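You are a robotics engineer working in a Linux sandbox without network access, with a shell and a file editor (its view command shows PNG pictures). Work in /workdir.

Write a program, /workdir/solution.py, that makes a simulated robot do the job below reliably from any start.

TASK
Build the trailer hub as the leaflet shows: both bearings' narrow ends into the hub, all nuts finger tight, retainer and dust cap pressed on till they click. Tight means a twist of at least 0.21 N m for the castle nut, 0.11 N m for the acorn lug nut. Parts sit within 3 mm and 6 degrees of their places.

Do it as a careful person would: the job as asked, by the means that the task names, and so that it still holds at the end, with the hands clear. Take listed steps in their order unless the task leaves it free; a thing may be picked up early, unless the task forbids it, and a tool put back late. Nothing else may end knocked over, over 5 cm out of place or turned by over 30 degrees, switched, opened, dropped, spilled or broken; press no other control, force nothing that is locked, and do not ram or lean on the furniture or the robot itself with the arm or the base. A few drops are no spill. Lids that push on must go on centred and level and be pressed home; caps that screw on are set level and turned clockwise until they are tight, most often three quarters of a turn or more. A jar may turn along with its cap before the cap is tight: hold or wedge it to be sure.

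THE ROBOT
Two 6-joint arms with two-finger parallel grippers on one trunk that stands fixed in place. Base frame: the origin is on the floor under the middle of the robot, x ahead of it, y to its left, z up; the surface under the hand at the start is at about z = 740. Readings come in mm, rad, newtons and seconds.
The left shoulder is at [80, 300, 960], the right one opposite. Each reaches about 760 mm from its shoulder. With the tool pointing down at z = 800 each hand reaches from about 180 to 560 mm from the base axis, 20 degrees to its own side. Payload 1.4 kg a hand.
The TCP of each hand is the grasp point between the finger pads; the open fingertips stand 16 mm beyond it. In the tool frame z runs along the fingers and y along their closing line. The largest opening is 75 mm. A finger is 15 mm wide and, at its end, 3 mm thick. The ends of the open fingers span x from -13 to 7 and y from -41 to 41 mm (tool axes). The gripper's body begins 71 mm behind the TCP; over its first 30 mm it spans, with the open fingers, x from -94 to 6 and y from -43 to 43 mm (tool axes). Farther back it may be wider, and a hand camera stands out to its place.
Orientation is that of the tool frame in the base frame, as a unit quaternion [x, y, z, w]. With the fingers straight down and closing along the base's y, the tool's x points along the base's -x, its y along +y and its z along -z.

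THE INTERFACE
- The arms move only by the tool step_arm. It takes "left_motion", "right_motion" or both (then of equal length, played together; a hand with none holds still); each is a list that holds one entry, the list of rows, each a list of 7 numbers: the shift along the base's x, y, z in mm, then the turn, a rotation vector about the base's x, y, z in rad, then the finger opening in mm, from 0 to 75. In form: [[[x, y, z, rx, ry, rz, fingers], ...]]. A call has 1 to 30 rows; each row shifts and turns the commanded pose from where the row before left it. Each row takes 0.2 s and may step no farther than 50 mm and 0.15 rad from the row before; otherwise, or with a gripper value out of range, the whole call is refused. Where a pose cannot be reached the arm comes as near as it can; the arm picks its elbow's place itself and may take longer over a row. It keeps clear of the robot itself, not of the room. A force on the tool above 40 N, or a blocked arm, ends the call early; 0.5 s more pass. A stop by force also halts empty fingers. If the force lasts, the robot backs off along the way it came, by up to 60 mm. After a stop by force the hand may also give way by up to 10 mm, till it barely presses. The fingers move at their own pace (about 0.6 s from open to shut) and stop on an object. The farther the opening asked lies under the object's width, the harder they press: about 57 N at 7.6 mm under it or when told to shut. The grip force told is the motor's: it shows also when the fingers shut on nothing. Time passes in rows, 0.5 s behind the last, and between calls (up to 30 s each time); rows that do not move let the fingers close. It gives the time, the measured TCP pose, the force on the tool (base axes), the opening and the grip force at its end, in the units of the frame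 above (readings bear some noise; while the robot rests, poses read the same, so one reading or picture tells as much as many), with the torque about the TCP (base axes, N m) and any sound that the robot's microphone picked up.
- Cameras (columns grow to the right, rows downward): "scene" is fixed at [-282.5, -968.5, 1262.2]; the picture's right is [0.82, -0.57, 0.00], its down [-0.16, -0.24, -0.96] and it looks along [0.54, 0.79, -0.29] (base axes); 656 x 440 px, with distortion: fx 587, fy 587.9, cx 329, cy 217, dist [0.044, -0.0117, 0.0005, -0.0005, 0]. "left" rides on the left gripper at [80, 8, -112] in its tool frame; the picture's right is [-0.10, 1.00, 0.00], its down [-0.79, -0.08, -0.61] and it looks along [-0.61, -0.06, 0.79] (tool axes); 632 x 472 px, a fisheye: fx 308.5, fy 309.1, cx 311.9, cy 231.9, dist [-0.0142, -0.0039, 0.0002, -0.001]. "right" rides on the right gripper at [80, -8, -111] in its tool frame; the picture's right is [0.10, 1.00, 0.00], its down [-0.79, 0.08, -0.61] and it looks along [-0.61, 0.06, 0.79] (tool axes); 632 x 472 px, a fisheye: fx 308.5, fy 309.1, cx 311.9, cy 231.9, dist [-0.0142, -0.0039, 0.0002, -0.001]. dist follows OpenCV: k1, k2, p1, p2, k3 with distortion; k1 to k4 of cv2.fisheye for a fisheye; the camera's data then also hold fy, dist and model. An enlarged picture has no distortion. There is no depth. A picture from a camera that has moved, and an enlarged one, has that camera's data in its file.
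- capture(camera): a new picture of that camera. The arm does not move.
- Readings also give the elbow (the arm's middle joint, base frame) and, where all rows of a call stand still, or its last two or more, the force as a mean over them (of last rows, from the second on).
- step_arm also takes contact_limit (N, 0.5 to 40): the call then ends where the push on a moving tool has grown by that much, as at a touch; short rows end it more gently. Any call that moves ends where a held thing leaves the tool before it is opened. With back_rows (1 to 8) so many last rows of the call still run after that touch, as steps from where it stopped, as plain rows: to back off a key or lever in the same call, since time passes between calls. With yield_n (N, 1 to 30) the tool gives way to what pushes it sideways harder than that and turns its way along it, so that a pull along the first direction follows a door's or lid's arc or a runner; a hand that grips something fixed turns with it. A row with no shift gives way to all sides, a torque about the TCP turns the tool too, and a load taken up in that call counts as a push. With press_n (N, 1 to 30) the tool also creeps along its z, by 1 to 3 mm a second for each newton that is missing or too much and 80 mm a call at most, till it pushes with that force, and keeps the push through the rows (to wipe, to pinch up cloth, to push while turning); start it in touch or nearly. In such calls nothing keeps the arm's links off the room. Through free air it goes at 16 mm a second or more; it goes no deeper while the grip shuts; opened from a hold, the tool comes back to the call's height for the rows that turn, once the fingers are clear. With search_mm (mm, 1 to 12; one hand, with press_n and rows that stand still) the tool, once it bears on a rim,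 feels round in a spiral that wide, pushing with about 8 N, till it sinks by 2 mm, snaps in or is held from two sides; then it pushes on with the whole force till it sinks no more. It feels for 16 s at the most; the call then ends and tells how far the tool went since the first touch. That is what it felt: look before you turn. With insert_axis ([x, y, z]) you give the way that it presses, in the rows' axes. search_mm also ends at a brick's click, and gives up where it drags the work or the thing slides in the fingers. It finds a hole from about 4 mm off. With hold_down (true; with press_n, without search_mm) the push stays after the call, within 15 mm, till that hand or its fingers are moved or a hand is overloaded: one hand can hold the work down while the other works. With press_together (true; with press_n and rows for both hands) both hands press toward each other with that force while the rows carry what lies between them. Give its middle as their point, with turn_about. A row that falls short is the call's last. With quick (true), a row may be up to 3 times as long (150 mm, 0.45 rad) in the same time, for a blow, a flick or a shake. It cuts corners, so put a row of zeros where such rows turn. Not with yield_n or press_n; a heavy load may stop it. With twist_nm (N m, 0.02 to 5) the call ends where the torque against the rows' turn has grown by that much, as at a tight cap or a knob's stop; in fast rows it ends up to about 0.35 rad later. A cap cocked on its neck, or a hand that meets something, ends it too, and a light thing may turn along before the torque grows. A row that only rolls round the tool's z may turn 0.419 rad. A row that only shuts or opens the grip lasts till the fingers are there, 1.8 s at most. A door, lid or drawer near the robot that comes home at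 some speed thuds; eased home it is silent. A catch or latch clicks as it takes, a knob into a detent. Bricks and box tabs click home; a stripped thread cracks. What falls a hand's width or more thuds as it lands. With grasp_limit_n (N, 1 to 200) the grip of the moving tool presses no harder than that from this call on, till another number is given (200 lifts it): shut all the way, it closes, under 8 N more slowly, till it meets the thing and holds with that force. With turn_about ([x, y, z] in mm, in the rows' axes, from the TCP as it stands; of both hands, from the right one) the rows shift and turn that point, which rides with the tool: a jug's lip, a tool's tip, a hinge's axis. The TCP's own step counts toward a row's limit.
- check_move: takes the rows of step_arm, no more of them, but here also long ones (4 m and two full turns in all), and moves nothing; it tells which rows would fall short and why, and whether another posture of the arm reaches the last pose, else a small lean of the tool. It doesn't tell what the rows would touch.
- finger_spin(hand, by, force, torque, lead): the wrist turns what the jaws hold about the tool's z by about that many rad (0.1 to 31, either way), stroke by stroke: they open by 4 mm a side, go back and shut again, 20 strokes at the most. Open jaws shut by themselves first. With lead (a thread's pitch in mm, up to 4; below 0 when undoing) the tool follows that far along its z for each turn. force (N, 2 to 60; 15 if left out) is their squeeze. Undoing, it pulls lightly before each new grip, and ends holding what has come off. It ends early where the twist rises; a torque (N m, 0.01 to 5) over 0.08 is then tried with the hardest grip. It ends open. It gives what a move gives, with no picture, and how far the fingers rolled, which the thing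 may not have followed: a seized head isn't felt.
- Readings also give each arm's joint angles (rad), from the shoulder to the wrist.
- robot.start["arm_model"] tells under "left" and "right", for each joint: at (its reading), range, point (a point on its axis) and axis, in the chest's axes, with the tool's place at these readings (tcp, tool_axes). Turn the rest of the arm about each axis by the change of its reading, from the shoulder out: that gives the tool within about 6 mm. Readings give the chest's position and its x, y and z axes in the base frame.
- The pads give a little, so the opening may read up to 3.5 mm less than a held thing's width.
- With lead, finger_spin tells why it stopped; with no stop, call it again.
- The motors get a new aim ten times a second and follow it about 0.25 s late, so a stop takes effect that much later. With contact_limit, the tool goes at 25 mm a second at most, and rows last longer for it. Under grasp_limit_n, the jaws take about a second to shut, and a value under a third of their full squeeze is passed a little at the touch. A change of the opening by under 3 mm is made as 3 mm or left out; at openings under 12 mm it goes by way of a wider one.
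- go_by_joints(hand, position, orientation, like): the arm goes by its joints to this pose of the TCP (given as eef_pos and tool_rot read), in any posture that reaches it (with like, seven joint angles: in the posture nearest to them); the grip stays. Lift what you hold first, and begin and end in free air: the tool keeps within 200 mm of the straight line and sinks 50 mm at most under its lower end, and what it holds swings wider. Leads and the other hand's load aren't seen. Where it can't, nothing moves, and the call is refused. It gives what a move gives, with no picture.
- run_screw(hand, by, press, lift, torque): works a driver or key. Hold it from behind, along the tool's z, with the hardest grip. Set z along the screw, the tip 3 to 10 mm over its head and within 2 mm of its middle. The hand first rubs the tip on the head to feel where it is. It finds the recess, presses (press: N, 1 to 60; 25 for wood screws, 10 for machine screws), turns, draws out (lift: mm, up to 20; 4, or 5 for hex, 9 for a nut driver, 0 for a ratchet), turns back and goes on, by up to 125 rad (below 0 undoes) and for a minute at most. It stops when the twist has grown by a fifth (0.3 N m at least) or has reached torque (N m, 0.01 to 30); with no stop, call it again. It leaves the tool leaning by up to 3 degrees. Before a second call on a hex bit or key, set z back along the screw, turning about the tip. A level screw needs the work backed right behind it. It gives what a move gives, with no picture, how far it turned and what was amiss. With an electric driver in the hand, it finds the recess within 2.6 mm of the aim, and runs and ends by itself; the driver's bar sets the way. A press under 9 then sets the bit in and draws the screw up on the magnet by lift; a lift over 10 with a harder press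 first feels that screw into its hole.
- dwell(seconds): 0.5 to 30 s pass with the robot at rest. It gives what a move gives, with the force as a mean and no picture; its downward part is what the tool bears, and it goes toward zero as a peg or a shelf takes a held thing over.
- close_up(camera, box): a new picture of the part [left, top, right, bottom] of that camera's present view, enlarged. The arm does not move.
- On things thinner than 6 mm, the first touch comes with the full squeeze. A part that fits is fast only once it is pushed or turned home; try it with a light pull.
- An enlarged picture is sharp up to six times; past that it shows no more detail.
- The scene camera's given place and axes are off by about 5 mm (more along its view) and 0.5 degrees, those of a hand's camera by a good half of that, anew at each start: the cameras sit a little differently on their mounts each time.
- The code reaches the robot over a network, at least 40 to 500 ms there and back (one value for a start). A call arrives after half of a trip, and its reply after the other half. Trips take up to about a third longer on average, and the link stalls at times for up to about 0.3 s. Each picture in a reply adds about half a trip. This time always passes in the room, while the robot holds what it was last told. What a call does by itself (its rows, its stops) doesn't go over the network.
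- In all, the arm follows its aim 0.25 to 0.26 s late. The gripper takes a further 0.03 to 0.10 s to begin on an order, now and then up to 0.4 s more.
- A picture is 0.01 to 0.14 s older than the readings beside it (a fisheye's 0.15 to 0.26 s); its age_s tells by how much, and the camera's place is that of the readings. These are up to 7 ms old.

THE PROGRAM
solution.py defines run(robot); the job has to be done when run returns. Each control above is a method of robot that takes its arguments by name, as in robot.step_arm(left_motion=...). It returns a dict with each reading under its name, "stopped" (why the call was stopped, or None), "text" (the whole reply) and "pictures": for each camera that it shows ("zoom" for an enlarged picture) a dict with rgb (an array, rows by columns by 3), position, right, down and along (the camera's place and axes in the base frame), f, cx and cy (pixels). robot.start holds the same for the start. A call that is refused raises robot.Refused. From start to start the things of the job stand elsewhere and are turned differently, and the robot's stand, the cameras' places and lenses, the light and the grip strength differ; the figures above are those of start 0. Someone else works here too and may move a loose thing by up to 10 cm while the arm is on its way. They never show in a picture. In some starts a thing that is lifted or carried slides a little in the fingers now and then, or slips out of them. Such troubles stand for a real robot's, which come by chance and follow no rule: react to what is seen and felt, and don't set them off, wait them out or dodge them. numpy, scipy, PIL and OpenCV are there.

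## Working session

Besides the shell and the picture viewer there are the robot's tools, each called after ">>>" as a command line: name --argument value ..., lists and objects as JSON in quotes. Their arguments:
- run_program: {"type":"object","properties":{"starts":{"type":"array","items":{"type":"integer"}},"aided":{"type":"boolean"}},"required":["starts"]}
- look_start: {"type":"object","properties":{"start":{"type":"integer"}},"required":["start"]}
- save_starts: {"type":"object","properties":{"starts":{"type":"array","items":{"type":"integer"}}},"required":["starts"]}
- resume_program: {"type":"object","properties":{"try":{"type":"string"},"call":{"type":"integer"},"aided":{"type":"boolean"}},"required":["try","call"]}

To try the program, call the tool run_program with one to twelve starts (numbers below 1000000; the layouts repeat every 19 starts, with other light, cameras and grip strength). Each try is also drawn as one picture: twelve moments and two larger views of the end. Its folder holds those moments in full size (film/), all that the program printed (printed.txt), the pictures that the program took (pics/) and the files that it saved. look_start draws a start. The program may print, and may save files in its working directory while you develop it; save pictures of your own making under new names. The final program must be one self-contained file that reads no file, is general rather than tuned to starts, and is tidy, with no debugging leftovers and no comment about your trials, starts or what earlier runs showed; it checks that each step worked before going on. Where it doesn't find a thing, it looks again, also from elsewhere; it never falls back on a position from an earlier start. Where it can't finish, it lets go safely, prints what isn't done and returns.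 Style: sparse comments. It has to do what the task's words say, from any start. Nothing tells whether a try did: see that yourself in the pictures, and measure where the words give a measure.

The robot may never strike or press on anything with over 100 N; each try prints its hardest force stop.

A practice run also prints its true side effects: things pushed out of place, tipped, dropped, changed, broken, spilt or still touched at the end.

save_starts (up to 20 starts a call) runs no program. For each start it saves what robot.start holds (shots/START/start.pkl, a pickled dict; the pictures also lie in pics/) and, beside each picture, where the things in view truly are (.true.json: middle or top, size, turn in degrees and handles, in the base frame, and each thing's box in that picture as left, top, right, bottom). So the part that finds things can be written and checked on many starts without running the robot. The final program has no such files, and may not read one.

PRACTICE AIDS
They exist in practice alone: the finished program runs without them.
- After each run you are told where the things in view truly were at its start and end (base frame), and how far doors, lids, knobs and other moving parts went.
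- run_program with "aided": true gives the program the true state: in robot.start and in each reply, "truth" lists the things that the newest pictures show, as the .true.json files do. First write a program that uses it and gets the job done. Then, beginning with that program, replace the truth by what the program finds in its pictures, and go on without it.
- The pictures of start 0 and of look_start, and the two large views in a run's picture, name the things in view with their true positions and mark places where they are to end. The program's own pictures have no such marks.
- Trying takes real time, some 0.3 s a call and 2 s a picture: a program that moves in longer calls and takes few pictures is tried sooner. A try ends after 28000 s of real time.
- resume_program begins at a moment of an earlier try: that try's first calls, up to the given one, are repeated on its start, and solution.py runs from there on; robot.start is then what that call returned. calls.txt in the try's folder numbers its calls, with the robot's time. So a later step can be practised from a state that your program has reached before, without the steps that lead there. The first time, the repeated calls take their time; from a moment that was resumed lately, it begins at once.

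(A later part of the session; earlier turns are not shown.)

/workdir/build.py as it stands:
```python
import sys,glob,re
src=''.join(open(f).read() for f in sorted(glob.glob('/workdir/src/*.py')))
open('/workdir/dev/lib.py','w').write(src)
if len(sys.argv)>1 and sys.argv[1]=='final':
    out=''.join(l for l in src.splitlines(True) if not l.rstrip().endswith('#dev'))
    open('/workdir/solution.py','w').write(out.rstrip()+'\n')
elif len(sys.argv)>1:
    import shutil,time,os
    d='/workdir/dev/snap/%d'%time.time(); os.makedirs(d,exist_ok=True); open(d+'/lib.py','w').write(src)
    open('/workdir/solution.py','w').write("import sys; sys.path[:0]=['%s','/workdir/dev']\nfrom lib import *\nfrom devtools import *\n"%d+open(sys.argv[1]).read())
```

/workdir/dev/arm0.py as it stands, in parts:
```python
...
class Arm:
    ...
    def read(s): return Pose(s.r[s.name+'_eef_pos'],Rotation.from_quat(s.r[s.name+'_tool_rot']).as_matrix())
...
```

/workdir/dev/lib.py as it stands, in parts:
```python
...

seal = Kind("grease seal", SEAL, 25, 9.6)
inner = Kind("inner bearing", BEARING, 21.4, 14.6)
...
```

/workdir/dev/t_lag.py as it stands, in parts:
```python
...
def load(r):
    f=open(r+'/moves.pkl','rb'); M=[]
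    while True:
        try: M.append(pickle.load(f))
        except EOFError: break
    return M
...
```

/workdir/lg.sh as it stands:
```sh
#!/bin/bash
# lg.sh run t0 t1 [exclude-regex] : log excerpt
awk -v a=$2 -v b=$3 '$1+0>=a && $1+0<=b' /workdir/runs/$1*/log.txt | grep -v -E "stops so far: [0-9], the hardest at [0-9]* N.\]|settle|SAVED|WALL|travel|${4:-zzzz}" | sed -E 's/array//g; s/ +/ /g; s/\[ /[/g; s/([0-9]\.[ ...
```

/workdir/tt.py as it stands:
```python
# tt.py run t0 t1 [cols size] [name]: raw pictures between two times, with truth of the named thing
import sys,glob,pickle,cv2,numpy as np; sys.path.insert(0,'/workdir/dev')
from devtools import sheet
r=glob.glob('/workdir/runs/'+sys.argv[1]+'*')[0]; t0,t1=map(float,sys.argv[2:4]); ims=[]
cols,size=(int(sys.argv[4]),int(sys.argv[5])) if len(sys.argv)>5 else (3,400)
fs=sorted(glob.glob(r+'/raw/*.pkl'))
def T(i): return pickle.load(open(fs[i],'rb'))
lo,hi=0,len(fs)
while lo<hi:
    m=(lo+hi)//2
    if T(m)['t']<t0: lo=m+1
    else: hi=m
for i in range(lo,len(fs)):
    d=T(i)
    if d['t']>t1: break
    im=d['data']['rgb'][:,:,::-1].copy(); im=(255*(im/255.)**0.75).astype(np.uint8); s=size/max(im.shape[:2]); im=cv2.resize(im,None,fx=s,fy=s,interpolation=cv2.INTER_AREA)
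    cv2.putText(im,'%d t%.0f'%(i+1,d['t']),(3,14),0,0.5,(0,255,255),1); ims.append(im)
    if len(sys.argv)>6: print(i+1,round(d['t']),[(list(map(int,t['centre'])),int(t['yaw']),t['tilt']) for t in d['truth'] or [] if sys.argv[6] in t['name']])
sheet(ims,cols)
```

```bash
cd /workdir; for r in runs/050_*; do echo $r; grep -hE "seal|left the tool" $r/log.txt | grep -E "lifted|feel|left the tool|inspect|entered|TROUBLE" | grep -v "^ *import" | sed -E 's/array//g; s/ +/ /g; s/\[ /[/g; s/([0-9]\.[0-9])[0-9]/\1/g; s/grease seal//; s/the commanded.*//' | awk '{ if ($2=="feel") printf "w%s ", $NF; else print }' | cut -c1-200 | head -24; done 2>&1 | head -120
```

```text
runs/050_start57
 243.6 lifted  w 33.1 2.8
w33.1 w33.1 w33.4 w33.4 w33.4 w48.7 w48.7 w48.7 w48.7 w48.7 w48.7  311.1 inspect  height 58.7 seat 57.4 [-0.2 0.2 58.6] tilt 0.9 0.8
runs/050_start58
 225.4 lifted  w 34.2 2.0
w34.2  266.7 lifted  w 34.2 1.8
w34.2 w34.2 w34.2 w34.2 w48.3 w48.3 w48.3 w48.3 w48.3  311.6 inspect  height 59.1 seat 57.4 [-0.2 -0.4 59.6] tilt 0.9 0.8
 772.7 ! ['stopped in row 20 (left hand): the held thing left the tool; 
 772.7 TROUBLE castle nut 0 Trouble('stopped in row 20 (left hand): the held thing left the tool; 
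 962.0 ! ['stopped in row 6 (left hand): the held thing left the tool; 
 962.0 TROUBLE retainer 0 Trouble('stopped in row 6 (left hand): the held thing left the tool; 
runs/050_start60
 219.7 lifted  w 34.6 2.8
w34.6 w34.6 w34.6 w47.9 w47.9 w47.9 w47.9 w47.9 w47.9  280.2 inspect  height 58.9 seat 57.4 [-0.0 -0.3 59.3] tilt 0.7 0.8
runs/050_start63
 211.2 TROUBLE  0 Missing('cannot find the grease seal') ['fit', 'fetch', 'shift', 'restage', 'take', 'see']
 238.2 lifted  w 34.4 2.2
w34.4  281.1 lifted  w 34.0 2.5
w34.0 w34.0 w34.0 w47.3 w47.3 w47.3 w47.3 w47.3 w47.3  328.5 inspect  height 59.3 seat 57.4 [0.0 0.3 59.6 ] tilt 1.4 0.7
 473.9 ! ['stopped in row 6 (left hand): the held thing left the tool; 
 473.9 TROUBLE outer bearing 0 Trouble('stopped in row 6 (left hand): the held thing left the tool; 
 810.2 ! ['stopped in row 14 (left hand): the held thing left the tool; 
1137.5 ! ['heard: pop', 'stopped in row 14 (left hand): the held thing left the tool; 
runs/050_start64
 243.8 lifted  w 34.1 0.0
 243.8 TROUBLE  0 Trouble('missed the grease seal') ['fit', 'fetch', 'take']
 302.7 lifted  w 33.8 0.1
 302.7 TROUBLE  1 Trouble('missed the grease seal') ['fit', 'fetch', 'take']
 356.0 lifted  w 34.3 2.0
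w34.3 w34.3 w47.2  368.1 ! ['stopped in row 3 (left hand): the held thing left the tool; 
 368.1 TROUBLE  2 Trouble('stopped in row 3 (left hand): the held thing left the tool; 
 372.0 inspect  height 67.7 seat 57.4 [-3.8 -1.1 65.4] tilt 5.2 0.5
 372.0 inspect  height 67.0 seat 57.4 [-3.8 -1.2 64.6] tilt 5.5 0.5
 378.1 inspect  height 60.0 seat 57.4 [-4.1 0.5 63.4] tilt 6.6 0.4
runs/050_start66
 186.5 TROUBLE  0 Trouble('no free grasp') ['fit', 'fetch', 'take', 'cheapest']
 209.4 lifted  w 34.3 2.4
w34.3 w34.3 w34.3 w47.7 w47.7 w47.7 w47.7 w47.7 w47.6  255.7 inspect  height 61.5 seat 57.4 [-3.0 1.3 64.3] tilt 1.2 0.4
 259.7 inspect  height 62.6 seat 57.4 [-2.3 0.1 64.7] tilt 1.1 0.5
 259.7 TROUBLE  1 Trouble('the grease seal sits askew') ['fit', 'judge']
 276.2 ! ['stopped in row 11 (left hand): the held thing left the tool; 
 276.2 TROUBLE  2 Trouble('stopped in row 11 (left hand): the held thing left the tool; 
w34.0 w34.0 w34.0 w47.2 w47.2  310.4 inspect  height 59.3 seat 57.4 [-0.2 -0.3 59.8] tilt 0.8 0.8
runs/050_start69
 404.0 lifted  w 34.3 1.6
w34.3 w34.3 w47.2  413.4 ! ['stopped in row 3 (left hand): the held thing left the tool; 
 413.4 TROUBLE  0 Trouble('stopped in row 3 (left hand): the held thing left the tool; 
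 417.1 inspect  height 59.0 seat 57.4 [-1.5 -0.5 59.6] tilt 3.9 0.9
 417.1 inspect  height 59.0 seat 57.4 [-1.4 -0.6 59.7] tilt 3.0 0.8
runs/050_start71
 204.3 TROUBLE  0 Missing('cannot find the grease seal') ['fit', 'fetch', 'take', 'see']
 248.6 lifted  w 34.2 2.2
w34.2 w34.2 w34.2 w48.3 w48.0 w48.0 w48.0  283.8 inspect  height 57.7 seat 57.4 [-0.4 0.0 58.1 ] tilt 0.3 0.9
 819.0 ! ['stops so far: 1', 'stopped in row 6 (left hand): the held thing left the tool; 
 819.0 TROUBLE dust cap 0 Trouble('stopped in row 6 (left hand): the held thing left the tool; 
runs/050_start72
 202.6 lifted  w 34.3 1.4
w34.3 w34.3 w34.3 w34.3  226.7 TROUBLE  0 Trouble('cannot make out the grease seal') ['fit', 'bring_on', 'enter', 'align', 'feel']
 230.6 ! ['stopped in row 10 (left hand): the held thing left the tool; 
 231.7 inspect  height 57.9 seat 57.4 [4.0 2.3 64.0] tilt 3.3 0.7
 231.7 inspect  height 58.5 seat 57.4 [3.9 2.4 64.6] tilt 3.0 0.7
1191.9 ! ['stopped in row 16 (left hand): the held thing left the tool; 
runs/050_start73
 263.6 lifted  w 34.2 1.5
w34.2 w34.2 w34.2 w47.6 w47.6 w47.9 w47.6 w47.6 w47.3  335.3 inspect  height 59.4 seat 57.4 [-0.2 -0.2 59.7 ] tilt 0.4 0.8
 875.8 ! ['stopped in row 15 (left hand): the held thing left the tool; 
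1339.2 ! ['heard: pop', 'stopped in row 15 (left hand): the held thing left the tool; 
runs/050_start74
 192.3 lifted  w 34.3 1.4
w34.3 w34.3 w34.3 w47.5 w47.5 w47.5 w47.5 w47.5 w47.5  239.7 inspect  height 59.3 seat 57.4 [-0.3 -0.2 59.7] tilt 0.4 0.8
runs/050_start75
 212.4 lifted  w 33.3 3.1
w33.3 w33.3 w33.3 w47.5 w47.5  241.1 inspect  height 58.9 seat 57.4 [-0.1 0.1 59. ] tilt 0.6 0.7
 473.7 ! ['stopped in row 18 (left hand): the held thing left the tool; 
 473.7 TROUBLE castle nut 0 Trouble('stopped in row 18 (left hand): the held thing left the tool; 
1025.2 ! ['stopped in row 13 (left hand): the held thing left the tool; 
1236.2 ! ['stopped in row 15 (left hand): the held thing left the tool; 
```

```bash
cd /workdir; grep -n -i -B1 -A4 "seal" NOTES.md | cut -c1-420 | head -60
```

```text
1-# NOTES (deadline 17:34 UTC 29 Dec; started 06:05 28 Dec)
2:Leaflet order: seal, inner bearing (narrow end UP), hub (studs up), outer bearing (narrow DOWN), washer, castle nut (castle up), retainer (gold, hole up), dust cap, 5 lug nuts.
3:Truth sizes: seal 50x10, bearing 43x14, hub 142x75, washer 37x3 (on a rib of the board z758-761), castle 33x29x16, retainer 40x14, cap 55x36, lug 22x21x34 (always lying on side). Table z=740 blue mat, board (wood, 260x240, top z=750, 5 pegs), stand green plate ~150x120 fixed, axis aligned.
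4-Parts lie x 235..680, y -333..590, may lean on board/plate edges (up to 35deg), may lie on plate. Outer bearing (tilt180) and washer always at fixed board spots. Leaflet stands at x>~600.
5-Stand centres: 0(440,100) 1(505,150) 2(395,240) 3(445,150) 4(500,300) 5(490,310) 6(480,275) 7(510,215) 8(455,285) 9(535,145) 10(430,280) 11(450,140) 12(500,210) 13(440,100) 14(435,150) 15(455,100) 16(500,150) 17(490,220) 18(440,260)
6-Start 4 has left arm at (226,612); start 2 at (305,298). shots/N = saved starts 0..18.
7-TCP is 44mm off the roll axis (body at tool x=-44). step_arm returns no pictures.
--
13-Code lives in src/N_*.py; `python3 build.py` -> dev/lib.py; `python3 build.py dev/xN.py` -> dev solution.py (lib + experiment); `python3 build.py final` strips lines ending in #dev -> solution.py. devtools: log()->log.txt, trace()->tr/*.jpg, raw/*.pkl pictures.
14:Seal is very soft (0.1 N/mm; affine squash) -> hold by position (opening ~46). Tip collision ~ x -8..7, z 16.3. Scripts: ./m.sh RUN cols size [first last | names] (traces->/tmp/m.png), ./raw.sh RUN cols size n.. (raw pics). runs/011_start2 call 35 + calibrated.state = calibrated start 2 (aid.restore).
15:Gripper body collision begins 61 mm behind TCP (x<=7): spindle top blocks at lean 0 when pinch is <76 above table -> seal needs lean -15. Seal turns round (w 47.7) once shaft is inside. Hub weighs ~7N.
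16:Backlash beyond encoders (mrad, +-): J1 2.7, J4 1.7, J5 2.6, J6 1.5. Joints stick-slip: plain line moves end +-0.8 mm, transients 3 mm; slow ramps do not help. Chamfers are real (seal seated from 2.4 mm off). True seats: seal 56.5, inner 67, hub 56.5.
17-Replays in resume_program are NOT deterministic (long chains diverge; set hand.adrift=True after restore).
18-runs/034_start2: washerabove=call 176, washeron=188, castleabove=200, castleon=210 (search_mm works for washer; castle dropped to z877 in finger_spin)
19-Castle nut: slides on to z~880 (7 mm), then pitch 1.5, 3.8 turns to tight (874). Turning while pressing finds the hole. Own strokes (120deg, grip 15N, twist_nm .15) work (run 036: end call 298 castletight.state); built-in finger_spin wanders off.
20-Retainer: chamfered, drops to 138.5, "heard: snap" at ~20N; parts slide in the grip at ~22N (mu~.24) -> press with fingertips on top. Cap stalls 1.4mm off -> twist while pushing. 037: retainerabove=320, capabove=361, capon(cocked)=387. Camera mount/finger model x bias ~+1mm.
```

```bash
cd /workdir; cat dev/tt.py; cat m.sh; ls runs/050_start69 | head -30; ls runs/050_start69/tr | sed -n 1,400p | grep -i -n seal | tail -8
```

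```text
#!/bin/bash
# m.sh run cols size [first last]
python3 - "$@" <<'P'
import sys,glob,cv2; sys.path.insert(0,'/workdir/dev')
from devtools import sheet
r=glob.glob('/workdir/runs/'+sys.argv[1]+'*')[0]; fs=sorted(glob.glob(r+'/tr/*.jpg'))
if len(sys.argv)>5: fs=[f for f in fs if int(sys.argv[4])<=int(f.split('/')[-1][:3])<=int(sys.argv[5])]
elif len(sys.argv)>4: fs=[f for f in fs if any(k in f.split('/')[-1] for k in sys.argv[4].split(','))]
sheet([cv2.imread(f) for f in fs],int(sys.argv[2]),size=int(sys.argv[3]))
P
calls.txt
film
film.png
log.txt
moves.pkl
pics
printed.txt
raw
solution.py
step0.state
surveyed.state
tick
tr
trouble1.state
trouble2.state
trouble3.state
trouble4.state
trouble5.state
trouble6.state
trouble7.state
trouble8.state
33:033_greaseseal.jpg
96:096_greaseseal.jpg
97:097_greaseseal.jpg
98:098_greaseseal.jpg
99:099_greaseseal.jpg
101:101_greaseseal.jpg
104:104_greaseseal.jpg
106:106_greaseseal.jpgcat: dev/tt.py: No such file or directory
```

```bash
cd /workdir; ./m.sh 050_start69 4 400 99 106; ls dev | tr '\n' ' '; cat tt.py | head -30
```

```text
__pycache__ aid.py arm0.py base0.py bundle1.py bundle2.py cam.py d1.py d2.py d3.py d4.py d5.py d6.py devtools.py dry.py exp.py fake.py kcal.py kin.py lib.py mont.py mv.py mv2.py mv3.py old pv.py shapes.py snap t_cal.py t_cal2.py t_el.py t_fing.py t_fric.py t_fric2.py t_id.py t_lag.py t_lag2.py t_lag3.py t_lag4.py t_lag5.py t_lug.py t_seal.py t_seal2.py t_survey.py truth.pkl vis.py vtool.py x1.py x10.py x11.py x12.py x13.py x14.py x15.py x16.py x17.py x18.py x2.py x3.py x4.py x5.py x6.py x7.py x8.py x9.py # tt.py run t0 t1 [cols size] [name]: raw pictures between two times, with truth of the named thing
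import sys,glob,pickle,cv2,numpy as np; sys.path.insert(0,'/workdir/dev')
from devtools import sheet
r=glob.glob('/workdir/runs/'+sys.argv[1]+'*')[0]; t0,t1=map(float,sys.argv[2:4]); ims=[]
cols,size=(int(sys.argv[4]),int(sys.argv[5])) if len(sys.argv)>5 else (3,400)
fs=sorted(glob.glob(r+'/raw/*.pkl'))
def T(i): return pickle.load(open(fs[i],'rb'))
lo,hi=0,len(fs)
while lo<hi:
    m=(lo+hi)//2
    if T(m)['t']<t0: lo=m+1
    else: hi=m
for i in range(lo,len(fs)):
    d=T(i)
    if d['t']>t1: break
    im=d['data']['rgb'][:,:,::-1].copy(); im=(255*(im/255.)**0.75).astype(np.uint8); s=size/max(im.shape[:2]); im=cv2.resize(im,None,fx=s,fy=s,interpolation=cv2.INTER_AREA)
    cv2.putText(im,'%d t%.0f'%(i+1,d['t']),(3,14),0,0.5,(0,255,255),1); ims.append(im)
    if len(sys.argv)>6: print(i+1,round(d['t']),[(list(map(int,t['centre'])),int(t['yaw']),t['tilt']) for t in d['truth'] or [] if sys.argv[6] in t['name']])
sheet(ims,cols)
```

View /tmp/m.png

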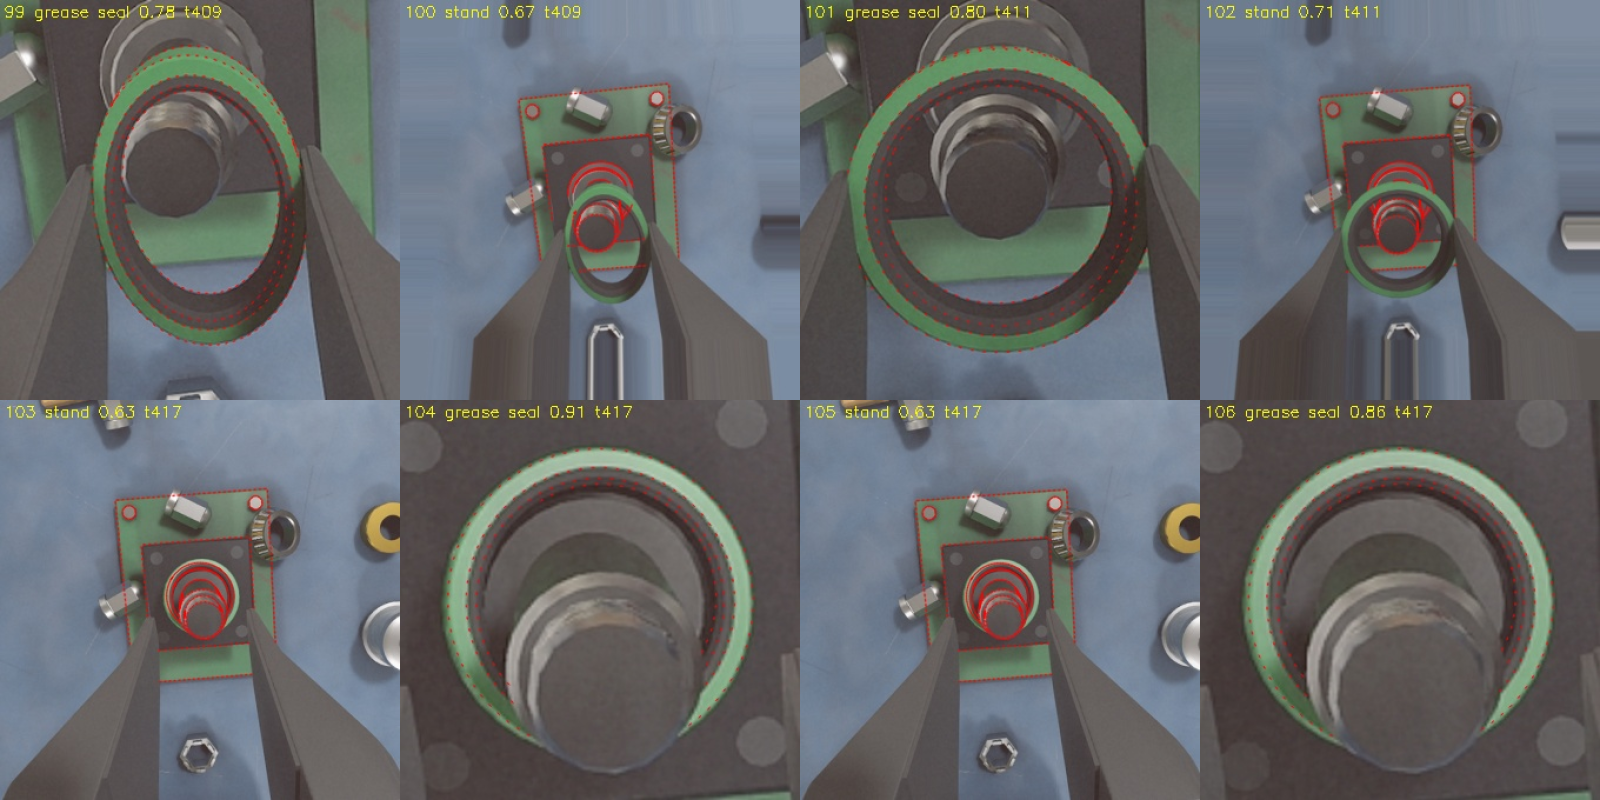

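```bash
cd /workdir; python3 tt.py 050_start69 411 480 4 380 seal | cut -c1-100 | awk 'NR<4 || NR%4==0'; python3 tt.py 050_start69 470 480 3 500 "inner\|bearing" >/dev/null; python3 tt.py 050_start72 222 240 4 380 seal;  python3 tt.py 050_start66 250 280 4 380 seal; python3 tt.py 050_start64 364 390 4 380 seal
```

```text
135 411 [([501, 201, 888], -103, 7)]
136 417 [([499, 199, 806], -94, 13)]
137 417 [([499, 199, 806], -94, 13)]
138 426 [([499, 199, 806], -94, 13)]
142 452 [([499, 199, 806], -94, 13)]
146 464 [([499, 199, 806], -94, 13)]
52 227 [([446, 100, 814], -172, 2)]
53 232 [([454, 102, 808], -172, 20)]
54 232 [([454, 102, 808], -172, 20)]
55 238 [([454, 102, 808], -172, 20)]
57 251 [([547, 150, 807], 88, 17)]
58 256 [([547, 150, 807], 88, 17)]
59 260 [([547, 150, 807], 88, 17)]
60 266 [([547, 150, 807], 88, 17)]
61 268 [([547, 150, 807], 88, 17)]
62 280 [([564, 143, 926], 85, 15)]
76 366 [([501, 198, 887], 44, 5)]
77 372 [([497, 199, 807], 6, 19)]
78 372 [([497, 199, 807], 6, 19)]
79 378 [([497, 199, 807], 6, 19)]
80 382 [([497, 199, 807], 6, 19)]
81 384 [([497, 199, 807], 6, 19)]
```

```bash
cd /workdir; ./lg.sh 050_start72 205 240 | head -40; ./lg.sh 050_start66 212 260 "stand|cmp" | head -40; python3 tt.py 050_start72 208 232 4 380 seal
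```

```text
 212.2 feel grease seal [-0.0 -0.0 0.1] [0.2 -0.1 0.0] 0.7 w 34.3
 212.2 stand [-0.3 -1.2 -0.4]
 212.2 align [-4.1 3.7 8.2] 0.8
 212.2 cmp grease seal rel [-3.3 2.6 165.3] true [446.0, 103.0, 900.0] tilt 1 hub [([485.0, 357.0, 777.0], 80.0)] 
 213.8 feel grease seal [0.0 -0.0 -0.0] [0.2 0.1 0.0] 0.7 w 34.3
 213.8 stand [-0.2 -1.2 -0.1]
 213.8 align [-2.2 0.6 -0.0] 0.2
 213.8 cmp grease seal rel [-1.6 -0.1 157.0] true [448.0, 100.0, 892.0] tilt 1 hub [([485.0, 357.0, 777.0], 80.0)] 
 217.3 feel grease seal [-0.0 -0.0 0.0] [-0.0 0. -0.0] 0.7 w 34.3
 217.3 stand [-0.0 -0.1 0.5 ]
 217.3 align [-2.2 -0.0 -0.8] 0.3
 217.3 cmp grease seal rel [-1.5 -0.8 156.2] true [448.0, 99.0, 891.0] tilt 1 hub [([485.0, 357.0, 777.0], 80.0)] 
 219.2 sink [0.3 0.3 136.8 ] [0.1 0. 1.3]
 220.6 sink [0.2 -0.8 121.6] [-0.1 0. 1.1]
 222.0 sink [0.1 0.3 106.7] [0. 0.7 0.4]
 223.4 sink [0.2 0.2 91.6] [-0.3 -0.2 0.5]
 224.9 sink [0.2 -0.8 76.7] [0.2 0.2 1.4]
 225.9 sink [-0.2 -0.4 72.7] [0.7 -0.3 0.6]
 226.7 TROUBLE grease seal 0 Trouble('cannot make out the grease seal') ['fit', 'bring_on', 'enter', 'align', 'feel']
 230.6 ! ['stopped in row 10 (left hand): the held thing left the tool; ']
 231.7 stand [0.1 0.1 -0.1]
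 231.7 inspect grease seal height 57.9 seat 57.4 [4.0 2.3 64.0] tilt 3.3 0.7
 231.7 stand [0.1 0.1 -0.1 ]
 231.7 inspect grease seal height 58.5 seat 57.4 [3.9 2.4 64.6] tilt 3.0 0.7
 231.7 STEP 1 inner bearing
 238.3 see inner bearing (([-0.3, -8.3, 2.7 ]), 0.6) 0.7
 213.3 feel grease seal [-0.0 -0.1 0.1] [0.1 -0.4 -0.1] 0.6 w 34.3
 213.3 align [-4.2 0.8 6.9] 0.1
 217.9 feel grease seal [-0.3 -0.0 0.5 ] [0.3 0.1 -0.3] 0.6 w 34.3
 217.9 align [0.6 1.2 -1.1 ] 0.7
 220.1 sink [-1. -0.7 131.9] [-0.5 0.4 0.8]
 221.5 sink [-0.4 2.0 112.9] [-0.1 0.4 0.9]
 222.9 sink [-0.3 -0.5 93.8] [-0.2 -0.2 1.2]
 224.2 sink [-1.7 0.7 73.8] [-0.3 0.2 1. ]
 225.0 feel grease seal [-0.8 -0.4 2.1] [-0.0 -0.0 0.0] 0.4 w 47.7
 225.0 align [-1.4 2.0 1.0] 0.8
 227.6 feel grease seal [-0.5 -0.0 0.8] [-0.1 0.0 0.1] 0.4 w 47.7
 227.6 align [0.4 0.5 -2.7] 0.5
 229.1 feel grease seal [8.1 10.1 0.7] [0.4 18.8 -0.4 ] 0.4 w 47.7
 229.1 align [-2.3 12.2 -7.8] 18.4
 234.1 feel grease seal [1.6 1.8 -0.2] [1.9 0.3 -3.8] 0.4 w 47.7
 234.1 align [-0.3 5.6 -2.4] 5.1
 238.8 feel grease seal [-1.9 -11.3 -0.4] [-0.2 -0.2 0.3] 0.3 w 47.7
 238.8 align [-2.0 -4.7 -0.1] 1.0
 245.6 feel grease seal [9.8 5.0 6.9] [0.4 7.4 0.4] 0.3 w 47.6
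 245.6 entered [2.5 5.7 45.7] height 45.8 tilt 7.9
 255.7 inspect grease seal height 61.5 seat 57.4 [-3.0 1.3 64.3] tilt 1.2 0.4
 259.7 inspect grease seal height 62.6 seat 57.4 [-2.3 0.1 64.7] tilt 1.1 0.5
 259.7 TROUBLE grease seal 1 Trouble('the grease seal sits askew') ['fit', 'judge']
49 212 [([446, 103, 900], -172, 1)]
50 214 [([448, 100, 892], -171, 1)]
51 217 [([448, 99, 891], -171, 1)]
52 227 [([446, 100, 814], -172, 2)]
53 232 [([454, 102, 808], -172, 20)]
54 232 [([454, 102, 808], -172, 20)]
```

View /tmp/m.png

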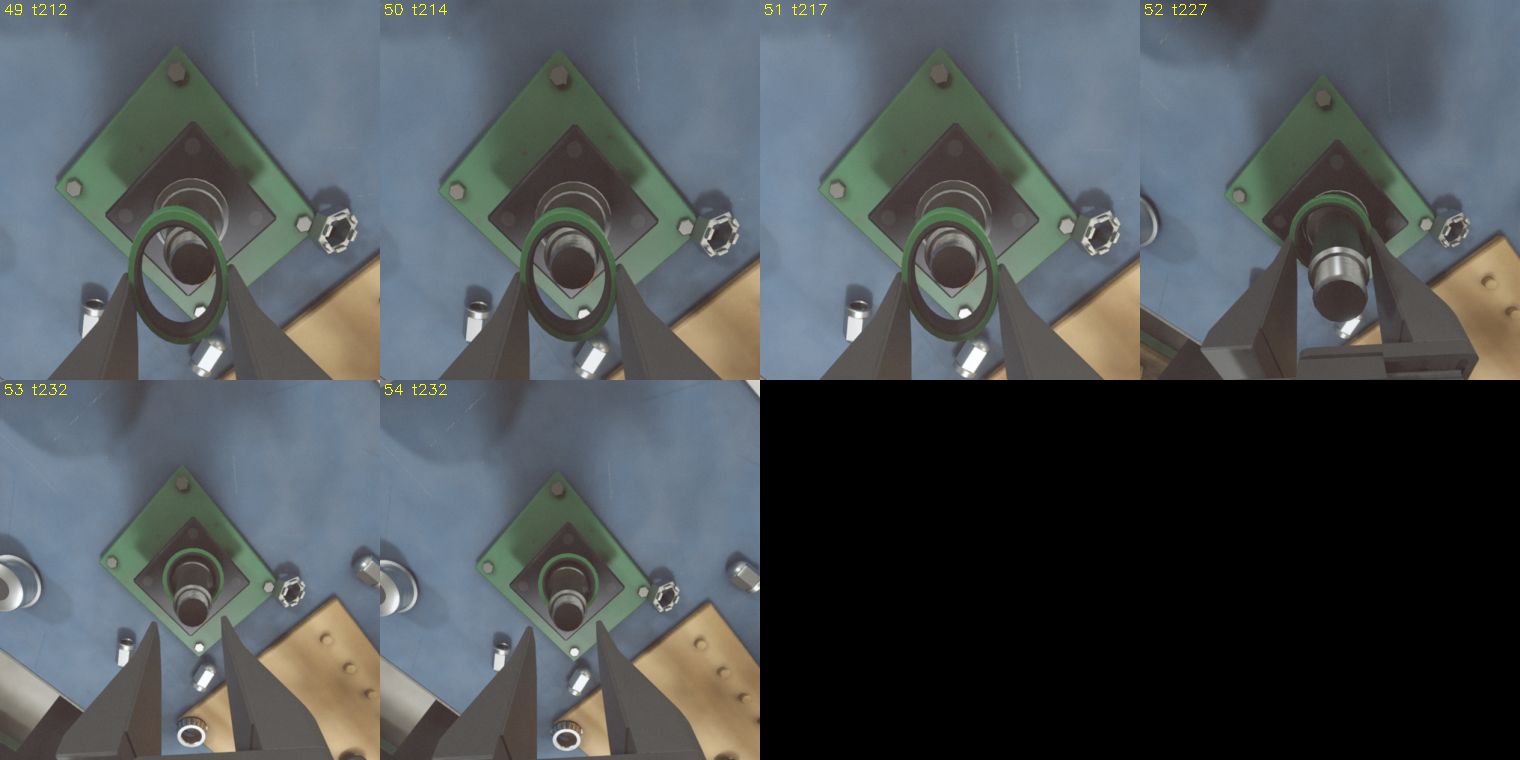

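```bash
cd /workdir; ./lg.sh 050_start64 222 304 | head -32; python3 tt.py 050_start64 222 304 4 380 seal | cut -c1-70
```

```text
 224.3 fix stand [-1.7 1.7 -3.1] 0.6
 224.3 found lug nut [628.4 236.7 750.8] tilt 93.4 85.1
 224.3 STEP 0 grease seal
 232.3 see grease seal (([1.0, -11.5, 5.3]), 1.7) 0.7
 234.1 see grease seal (([-0.5, -0.8, 0.9]), 0.9) 0.6
 239.0 close in 0.5 [0.8 -0.0 -0.9]
 239.8 gripping, miss [-0.6 -0.5 1.1]
 243.8 lifted grease seal w 34.1 0.0
 243.8 TROUBLE grease seal 0 Trouble('missed the grease seal') ['fit', 'fetch', 'take']
 262.9 fix board [-4.0 2.8 -0.2 ] 0.7
 262.9 found grease seal [352.4 -122.6 744.8 ] tilt 0.0 285.3
 284.2 see grease seal (([1.7, -8.9, 6.4]), 1.2) 0.7
 286.0 see grease seal (([-0.7, 1.5, -0.6]), 1.0) 0.6
 291.3 close in 2.1 [1.4 0.4 -2.1]
 297.2 close in 1.7 [0.4 1.5 -2.1]
 298.0 gripping, miss [-0.6 -1.9 2.9]
 302.7 lifted grease seal w 33.8 0.1
 302.7 TROUBLE grease seal 1 Trouble('missed the grease seal') ['fit', 'fetch', 'take']
57 224 [([328, -123, 745], 7, 0)]
58 224 [([328, -123, 745], 7, 0)]
59 232 [([328, -123, 745], 7, 0)]
60 234 [([328, -123, 745], 7, 0)]
61 263 [([328, -125, 745], 5, 0)]
62 263 [([328, -125, 745], 5, 0)]
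63 263 [([328, -125, 745], 5, 0)]
64 263 [([328, -125, 745], 5, 0)]
65 263 [([328, -125, 745], 5, 0)]
66 284 [([328, -125, 745], 5, 0)]
67 286 [([328, -125, 745], 5, 0)]
```

View /tmp/m.png

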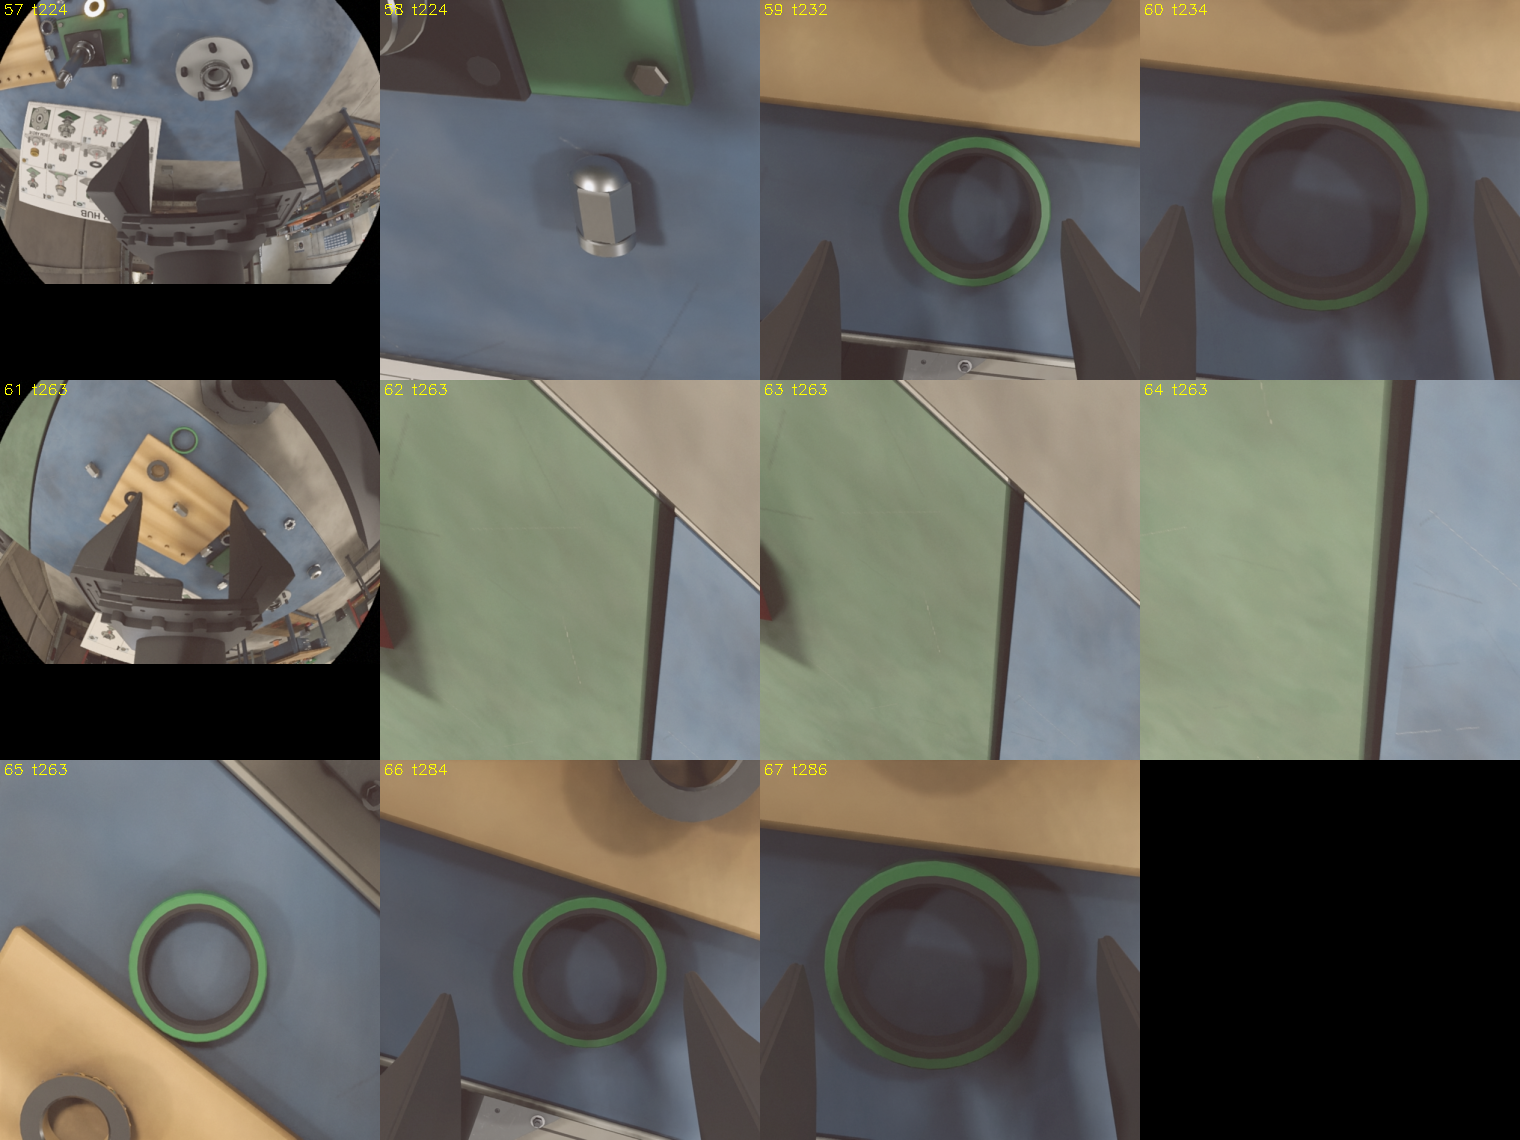

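```bash
cd /workdir; cat > /tmp/cal.py <<'E'
import sys,glob,pickle,re,numpy as np
for r in sorted(glob.glob('/workdir/runs/'+sys.argv[1]+'*')):
    L=open(r+'/log.txt').read().splitlines()
    tr={}
    for f in sorted(glob.glob(r+'/raw/*.pkl'))[:40]:
        d=pickle.load(open(f,'rb'))
        for t in d['truth'] or []: tr.setdefault(t['name'],t['centre'])
    cl=[l for l in L if 'calibrate left' in l and float(l.split()[0])<400]; cr=[l for l in L if 'calibrate right' in l]
    num=lambda s:[float(x) for x in re.findall(r'-?\d+\.\d*',s)]
    a=num(cl[-1].split('left')[1]); b=num(cr[-1].split('right')[1])
    st=[v for k,v in tr.items() if 'stand' in k or 'spindle' in k]; bd=[v for k,v in tr.items() if 'board' in k or 'tray' in k]
    print(r[-2:],'L',np.round(a[:6],1),'R',np.round(b[:6],1),'stand',np.round(np.array(a[6:8])-st[0][:2]) if st else None,'board',np.round(np.array(a[9:11])-bd[0][:2]) if bd else list(tr),'rmsL',a[12:15],'rmsR',b[6:9])
E
python3 /tmp/cal.py 050 | sed 's/  */ /g'
```

```text
57 L [-0. -0.3 -0.4 -0.3 -0. -1.1] R [-1.4 1.4 -2.3 2. -2.4 1.2] stand [ 18. 341.] board [2. 1.] rmsL [0.73, 0.52, 0.95] rmsR [1.14, 1.64, 1.31]
58 L [-0.1 -0.2 -0.7 4.7 1.4 1.7] R [ 1.4 -2.6 2.2 -0.6 0.5 -0.4] stand [-28. 372.] board [-14. 4.] rmsL [0.84, 0.66, 0.95] rmsR [1.16, 1.3, 1.39]
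60 L [-0. 0.1 -0.5 4.4 0.2 0.1] R [ 0.7 -6.5 7.7 -3.8 -2.4 1.9] stand [ 0. 338.] board [-19. -2.] rmsL [0.83, 0.89, 0.78] rmsR [2.07, 3.5, 3.57]
63 L [-0. -0.1 -0.9 1.7 -1.1 2. ] R [-0.8 -0.9 0.3 1.4 -1.7 1.2] stand [ -1. 362.] board [-7. -4.] rmsL [0.92, 0.69, 0.87] rmsR [1.22, 1.12, 1.24]
64 L [ 0. 0.3 -2.1 -4. 0.4 1.3] R [-2. 5.4 -8.1 3.3 -1. -5.3] stand [ 42. 340.] board [25. 0.] rmsL [0.9, 0.48, 0.91] rmsR [1.7, 3.93, 3.02]
66 L [-1.9 -1.1 1. 0.3 -0.3 1.7] R [-0. 2.5 -3. 4.4 1.5 -3.8] stand [ 10. 347.] board [11. 18.] rmsL [1.05, 1.33, 1.11] rmsR [1.39, 3.05, 1.73]
69 L [-0.1 -0.3 -0.6 1.5 -1.1 -0.5] R [ 0.6 -1.2 0.5 -0.3 0.8 -0.2] stand [-31. 373.] board [-5. -2.] rmsL [1.07, 0.76, 0.97] rmsR [0.9, 1.26, 1.1]
71 L [-0.7 0.5 -0. 6.9 2.6 0.6] R [ 3.1 -5. 5.3 -3.1 1.6 1.1] stand [ -9. 352.] board [-18. 10.] rmsL [1.07, 0.89, 1.16] rmsR [2.14, 3.06, 2.94]
72 L [-0.1 -0.2 -1. -2. -0. 1.6] R [-2.1 2.2 -3.4 2.8 -2.8 -3.4] stand [ 28. 339.] board [10. -1.] rmsL [0.61, 0.5, 0.82] rmsR [1.25, 2.41, 2.07]
73 L [-0. -0.3 -0.3 1.9 0. -0.4] R [-0.2 0.2 -0.6 2.6 0.4 1.7] stand [ 10. 340.] board [-6. -0.] rmsL [0.61, 0.61, 0.71] rmsR [1.15, 1.01, 0.52]
74 L [-0. -0.4 -0.1 4.1 0.5 -0.8] R [ 1.2 -3. 3. -0.4 0.7 6. ] stand [-18. 377.] board [-17. 1.] rmsL [0.77, 0.47, 0.8] rmsR [1.83, 1.66, 1.9]
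75 L [-0. -0.1 -0.8 1.7 -0.9 2.6] R [-0.3 -1.4 1.6 1.1 0.4 3.1] stand [ 13. 306.] board [-5. -6.] rmsL [0.81, 0.69, 0.53] rmsR [1.06, 0.88, 1.22]
```

```bash
cd /workdir; cat dev/aid.py; sed -n 1,60p dev/devtools.py | cut -c1-200
```

```text
from lib import *
import lib
STANDS=[(445,97),(505,150),(400,250),(445,150),(500,300),(490,310),(480,275),(510,215),(455,285),(535,145),(430,280),(450,140),(500,210),(440,100),(435,150),(455,100),(500,150),(490,220),(440,260)]
import pickle,os,re
def layout(): return int(re.search(r'start(\d+)',os.getcwd()).group(1))%19
def kind_of(t):
    n=t['name']
    if 'bearing' in n: return outer if t['tilt']>120 else inner
    return {'hub grease seal':seal,'alloy wheel hub':hub,'spindle washer':washer,'castle nut':castle,'nut retainer':retainer,'hub dust cap':cap,'acorn lug nut':lug}.get(n)
def from_truth(B,T):
    for t in T:
        k=kind_of(t)
        if k is None: continue
        R=about(2,t['yaw']*DEGREE)
        B.things.append(Thing(k,Pose(np.array(t['centre'])-R@[0,0,k.middle],R)))
def tell(reply,*names):
    for t in reply.get('truth') or []:
        if any(n in t['name'] for n in names): log('   truth',t['name'],t['centre'],'yaw',t['yaw'],'tilt',t['tilt'],t['foot_top_z'])
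def state(B):
    return dict(hands=[dict(offsets=h.offsets,mount=(h.mount.p,h.mount.R),given=(h.given.p,h.given.R),aim=h.aim,adrift=h.adrift,opening=h.opening,held=B.things.index(h.held) if h.held else None,hold=(h.hold.p,h.hold.R) if h.hold else None,lens=h.lens) for h in B.hands],
      things=[(t.kind.name,t.pose.p,t.pose.R) for t in B.things],mounted=[(t.kind.name,t.pose.p,t.pose.R) for t in B.mounted],stand=(B.stand.pose.p,B.stand.pose.R),
      sightings=[(h.name,r,s.p,s.R,t.kind.name) for h,r,t,s in B.sightings],started=B.started and (B.started.kind.name,B.started.pose.p,B.started.pose.R),clicked=B.left.clicked,mat=B.mat,fixtures=B.fixtures,v=1,unknown=B.unknown,board=B.board and (B.board.pose.p,B.board.pose.R))
class Counter:
    def __init__(s,robot): s.r=robot; s.n=0; s.start=robot.start; s.Refused=robot.Refused
    def __getattr__(s,k):
        def f(**kw): s.n+=1; return getattr(s.r,k)(**kw)
        return f
def save(B,name):
    pickle.dump(state(B),open(name+'.state','wb')); log('SAVED',name,'after call',B.left.robot.n)
def restore(robot,f,cls):
    S=pickle.load(open(f,'rb')); K={k.name:k for k in vars(lib).values() if isinstance(k,Kind)}
    robot.start['pictures']=dict(left=S['hands'][0]['lens'],right=S['hands'][1]['lens'])
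    B=cls(robot); B.unknown=S.get('unknown',[])
    B.things=[Thing(K[n],Pose(p,R)) for n,p,R in S['things']]; B.mounted=[Thing(K[n],Pose(p,R)) for n,p,R in S['mounted']]; B.stand=Thing(stand,Pose(*S['stand']))
    B.mat=S.get('mat') if S.get('mat') is not None else GRID[...,0]>225; B.fixtures=S['fixtures'] if S.get('v') else B.fixtures
    for h,s in zip(B.hands,S['hands']):
        h.offsets,_,h.mount,h.aim,h.adrift,h.opening=s['offsets'],s.get('load',0),Pose(*s['mount']),s['aim'],s['adrift'] or s['held'] is None,s['opening']
        h.given=Pose(*s['given'])
        if not S.get('v'): h.mount=h.mount.shifted(X)
        h.held=None if s['held'] is None else B.things[s['held']]; h.hold=Pose(*s['hold']) if s['hold'] else None
    if S.get('started'): B.started=Thing(K[S['started'][0]],Pose(*S['started'][1:]))
    B.left.clicked=S.get('clicked') is True
    for s,t in zip(B.steps,B.mounted): s.thing=t
    B.hub=next((t for t in B.mounted if t.kind is hub),None)
    B.board=Thing(board,Pose(*S['board'])) if S.get('board') else None
    B.sightings=[(getattr(B,n),r,B.board if k==['board'] else B.stand,Pose(p,R)) for n,r,p,R,*k in S['sightings']]
    return B
def find(B,kind): return [t for t in B.things if t.kind is kind][0]
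def txt(h): return [l.replace('left_ft_','') for l in h.reply['text'].split('\n') if not re.match('time_s|left_[egj]|left_tool|left_mean|right_|chest|left joints|truth',l)]
def yaw(R): return math.atan2(R[1,0],R[0,0])
import numpy as np, cv2, os, pickle, time
np.set_printoptions(precision=2, suppress=True, linewidth=220)
class D: n=0; on=True; clock=lambda: 0; sink=None; raw=0; keep=True
def fmt(a): return '%.2f'%a if isinstance(a,(float,np.floating)) else a
def log(*a):
    if D.on:
        with open('log.txt','a') as f: print('%6.1f'%D.clock(),*map(fmt,a),file=f)
def overlay(patch,items,label='',size=340):
    import lib
    scale=size/patch.rgb.shape[0]
    im=cv2.resize(patch.rgb[:,:,::-1].copy(),(size,size),interpolation=cv2.INTER_CUBIC if scale>1 else cv2.INTER_AREA)
    im=(255*(im/255.)**0.75).astype(np.uint8)
    for it in items:
        shape,pose=it[:2]; others=it[2] if len(it)>2 else ()
        P,T=lib.outline_of(shape,pose,patch.pose.p,others)
        if not len(P): continue
        uv,n,_=patch.project(pose@P,T@pose.R.T)
        for (u,v),(a,b) in zip((uv+.5)*scale-.5,n):
            cv2.line(im,(int((u-b)*16),int((v+a)*16)),(int((u+b)*16),int((v-a)*16)),(0,0,255),1,cv2.LINE_AA,4)
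    cv2.putText(im,label,(3,14),0,0.45,(0,255,255),1)
    return im
def trace(name,patch,items,score=0):
    if not D.on and D.sink is None: return
    D.n+=1
    im=overlay(patch,items,'%d %s %.2f t%.0f'%(D.n,name,score,D.clock()))
    if D.sink is not None: D.sink.append(im)
    else:
        os.makedirs('tr',exist_ok=True); cv2.imwrite('tr/%03d_%s.jpg'%(D.n,name.replace(' ','')),im)
def keep(obj):
    if D.on and D.keep:
        os.makedirs('raw',exist_ok=True); D.raw+=1; pickle.dump(obj,open('raw/%03d.pkl'%D.raw,'wb'))
def sheet(ims,cols,f='/tmp/m.png',size=None):
    if size: ims=[cv2.resize(i,(size,int(size*i.shape[0]/i.shape[1])),interpolation=cv2.INTER_AREA) for i in ims]
    h=max(i.shape[0] for i in ims); w=max(i.shape[1] for i in ims)
    M=np.zeros(((len(ims)+cols-1)//cols*h,cols*w,3),np.uint8)
    for k,i in enumerate(ims): M[k//cols*h:k//cols*h+i.shape[0],k%cols*w:k%cols*w+i.shape[1]]=i
    cv2.imwrite(f,M)
def moved(h,before,aims):
    if D.on:
        with open('moves.pkl','ab') as f: pickle.dump(dict(side=h.side,t=h.reply['time_s'],before=before,aim0=h.aim,aims=np.array(aims),read=h.read,held=h.held and h.held.kind.name,adrift=h.adrift,for
def truth_of(hand):
    return getattr(hand,'truth',None) or []
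def tell(hand,*names,above=0):
    T=[t for t in hand.reply.get('truth') or [] if any(n in t['name'] for n in names) and t['centre'][2]>above]
    if T: log('     truth',*['%s %s y%d t%d;'%(t['name'][-8:],t['centre'],t['yaw'],t['tilt']) for t in T])
def compare(hand,step,target):
    key={'inner bearing':'bearing','outer bearing':'bearing','hub':'wheel hub'}.get(step.kind.name,step.kind.name)
    c=hand.part@np.array([0,0,step.kind.middle]); T=[t for t in truth_of(hand) if key in t['name']]
    if not T: return
    t=min(T,key=lambda t:np.linalg.norm(np.array(t['centre'])-c)); H=[(t['centre'],t['yaw']) for t in truth_of(hand) if 'wheel hub' in t['name']]
    log('     cmp',step.kind.name,'rel',c-target.p,'true',t['centre'],'tilt',t['tilt'],'hub',H,'toolx',hand.pose.R[:,0])
```

```bash
cd /workdir; python3 build.py >/dev/null; cat > dev/t_cal3.py <<'E'
import sys,glob,pickle,numpy as np
from lib import *
np.set_printoptions(precision=1,suppress=True,linewidth=200)
def truth(r):
    tr={}
    fs=sorted(glob.glob(r+'/raw/*.pkl'))
    for f in fs[:30]:
        for t in pickle.load(open(f,'rb'))['truth'] or []: tr.setdefault(t['name'],t)
    st=None
    for f in fs[100::12]:
        for t in pickle.load(open(f,'rb'))['truth'] or []:
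            if 'seal' in t['name'] and abs(t['centre'][2]-801)<2.1: st=t['centre']
        if st: break
    return tr,st
out={}
for r in sorted(glob.glob('/workdir/runs/049*')+glob.glob('/workdir/runs/050*')):
    try: S=pickle.load(open(r+'/surveyed.state','rb'))
    except Exception: continue
    tr,st=truth(r)
    bd=[t for n,t in tr.items() if 'board' in n or 'tray' in n]
    out[r.split('/')[-1]]=dict(S={k:S[k] for k in('sightings','stand','board')},hands=[{k:h[k] for k in('offsets','mount','given')} for h in S['hands']],stand=st,board=bd[0],tr=tr)
pickle.dump(out,open('/tmp/cal3.pkl','wb')); print(len(out),list(tr)); print(bd[0])
E
cd dev; python3 t_cal3.py
```

```text
20 ['hub grease seal', 'tapered hub bearing', 'alloy wheel hub', 'spindle washer', 'castle nut', 'nut retainer', 'hub dust cap', 'acorn lug nut', 'hub parts board', 'leaflet']
{'name': 'hub parts board', 'centre': [426.0, 24.0, 749.0], 'size': [260.0, 240.0, 18.0], 'yaw': -90.0, 'tilt': 0, 'foot_top_z': [740.0, 758.0]}
```

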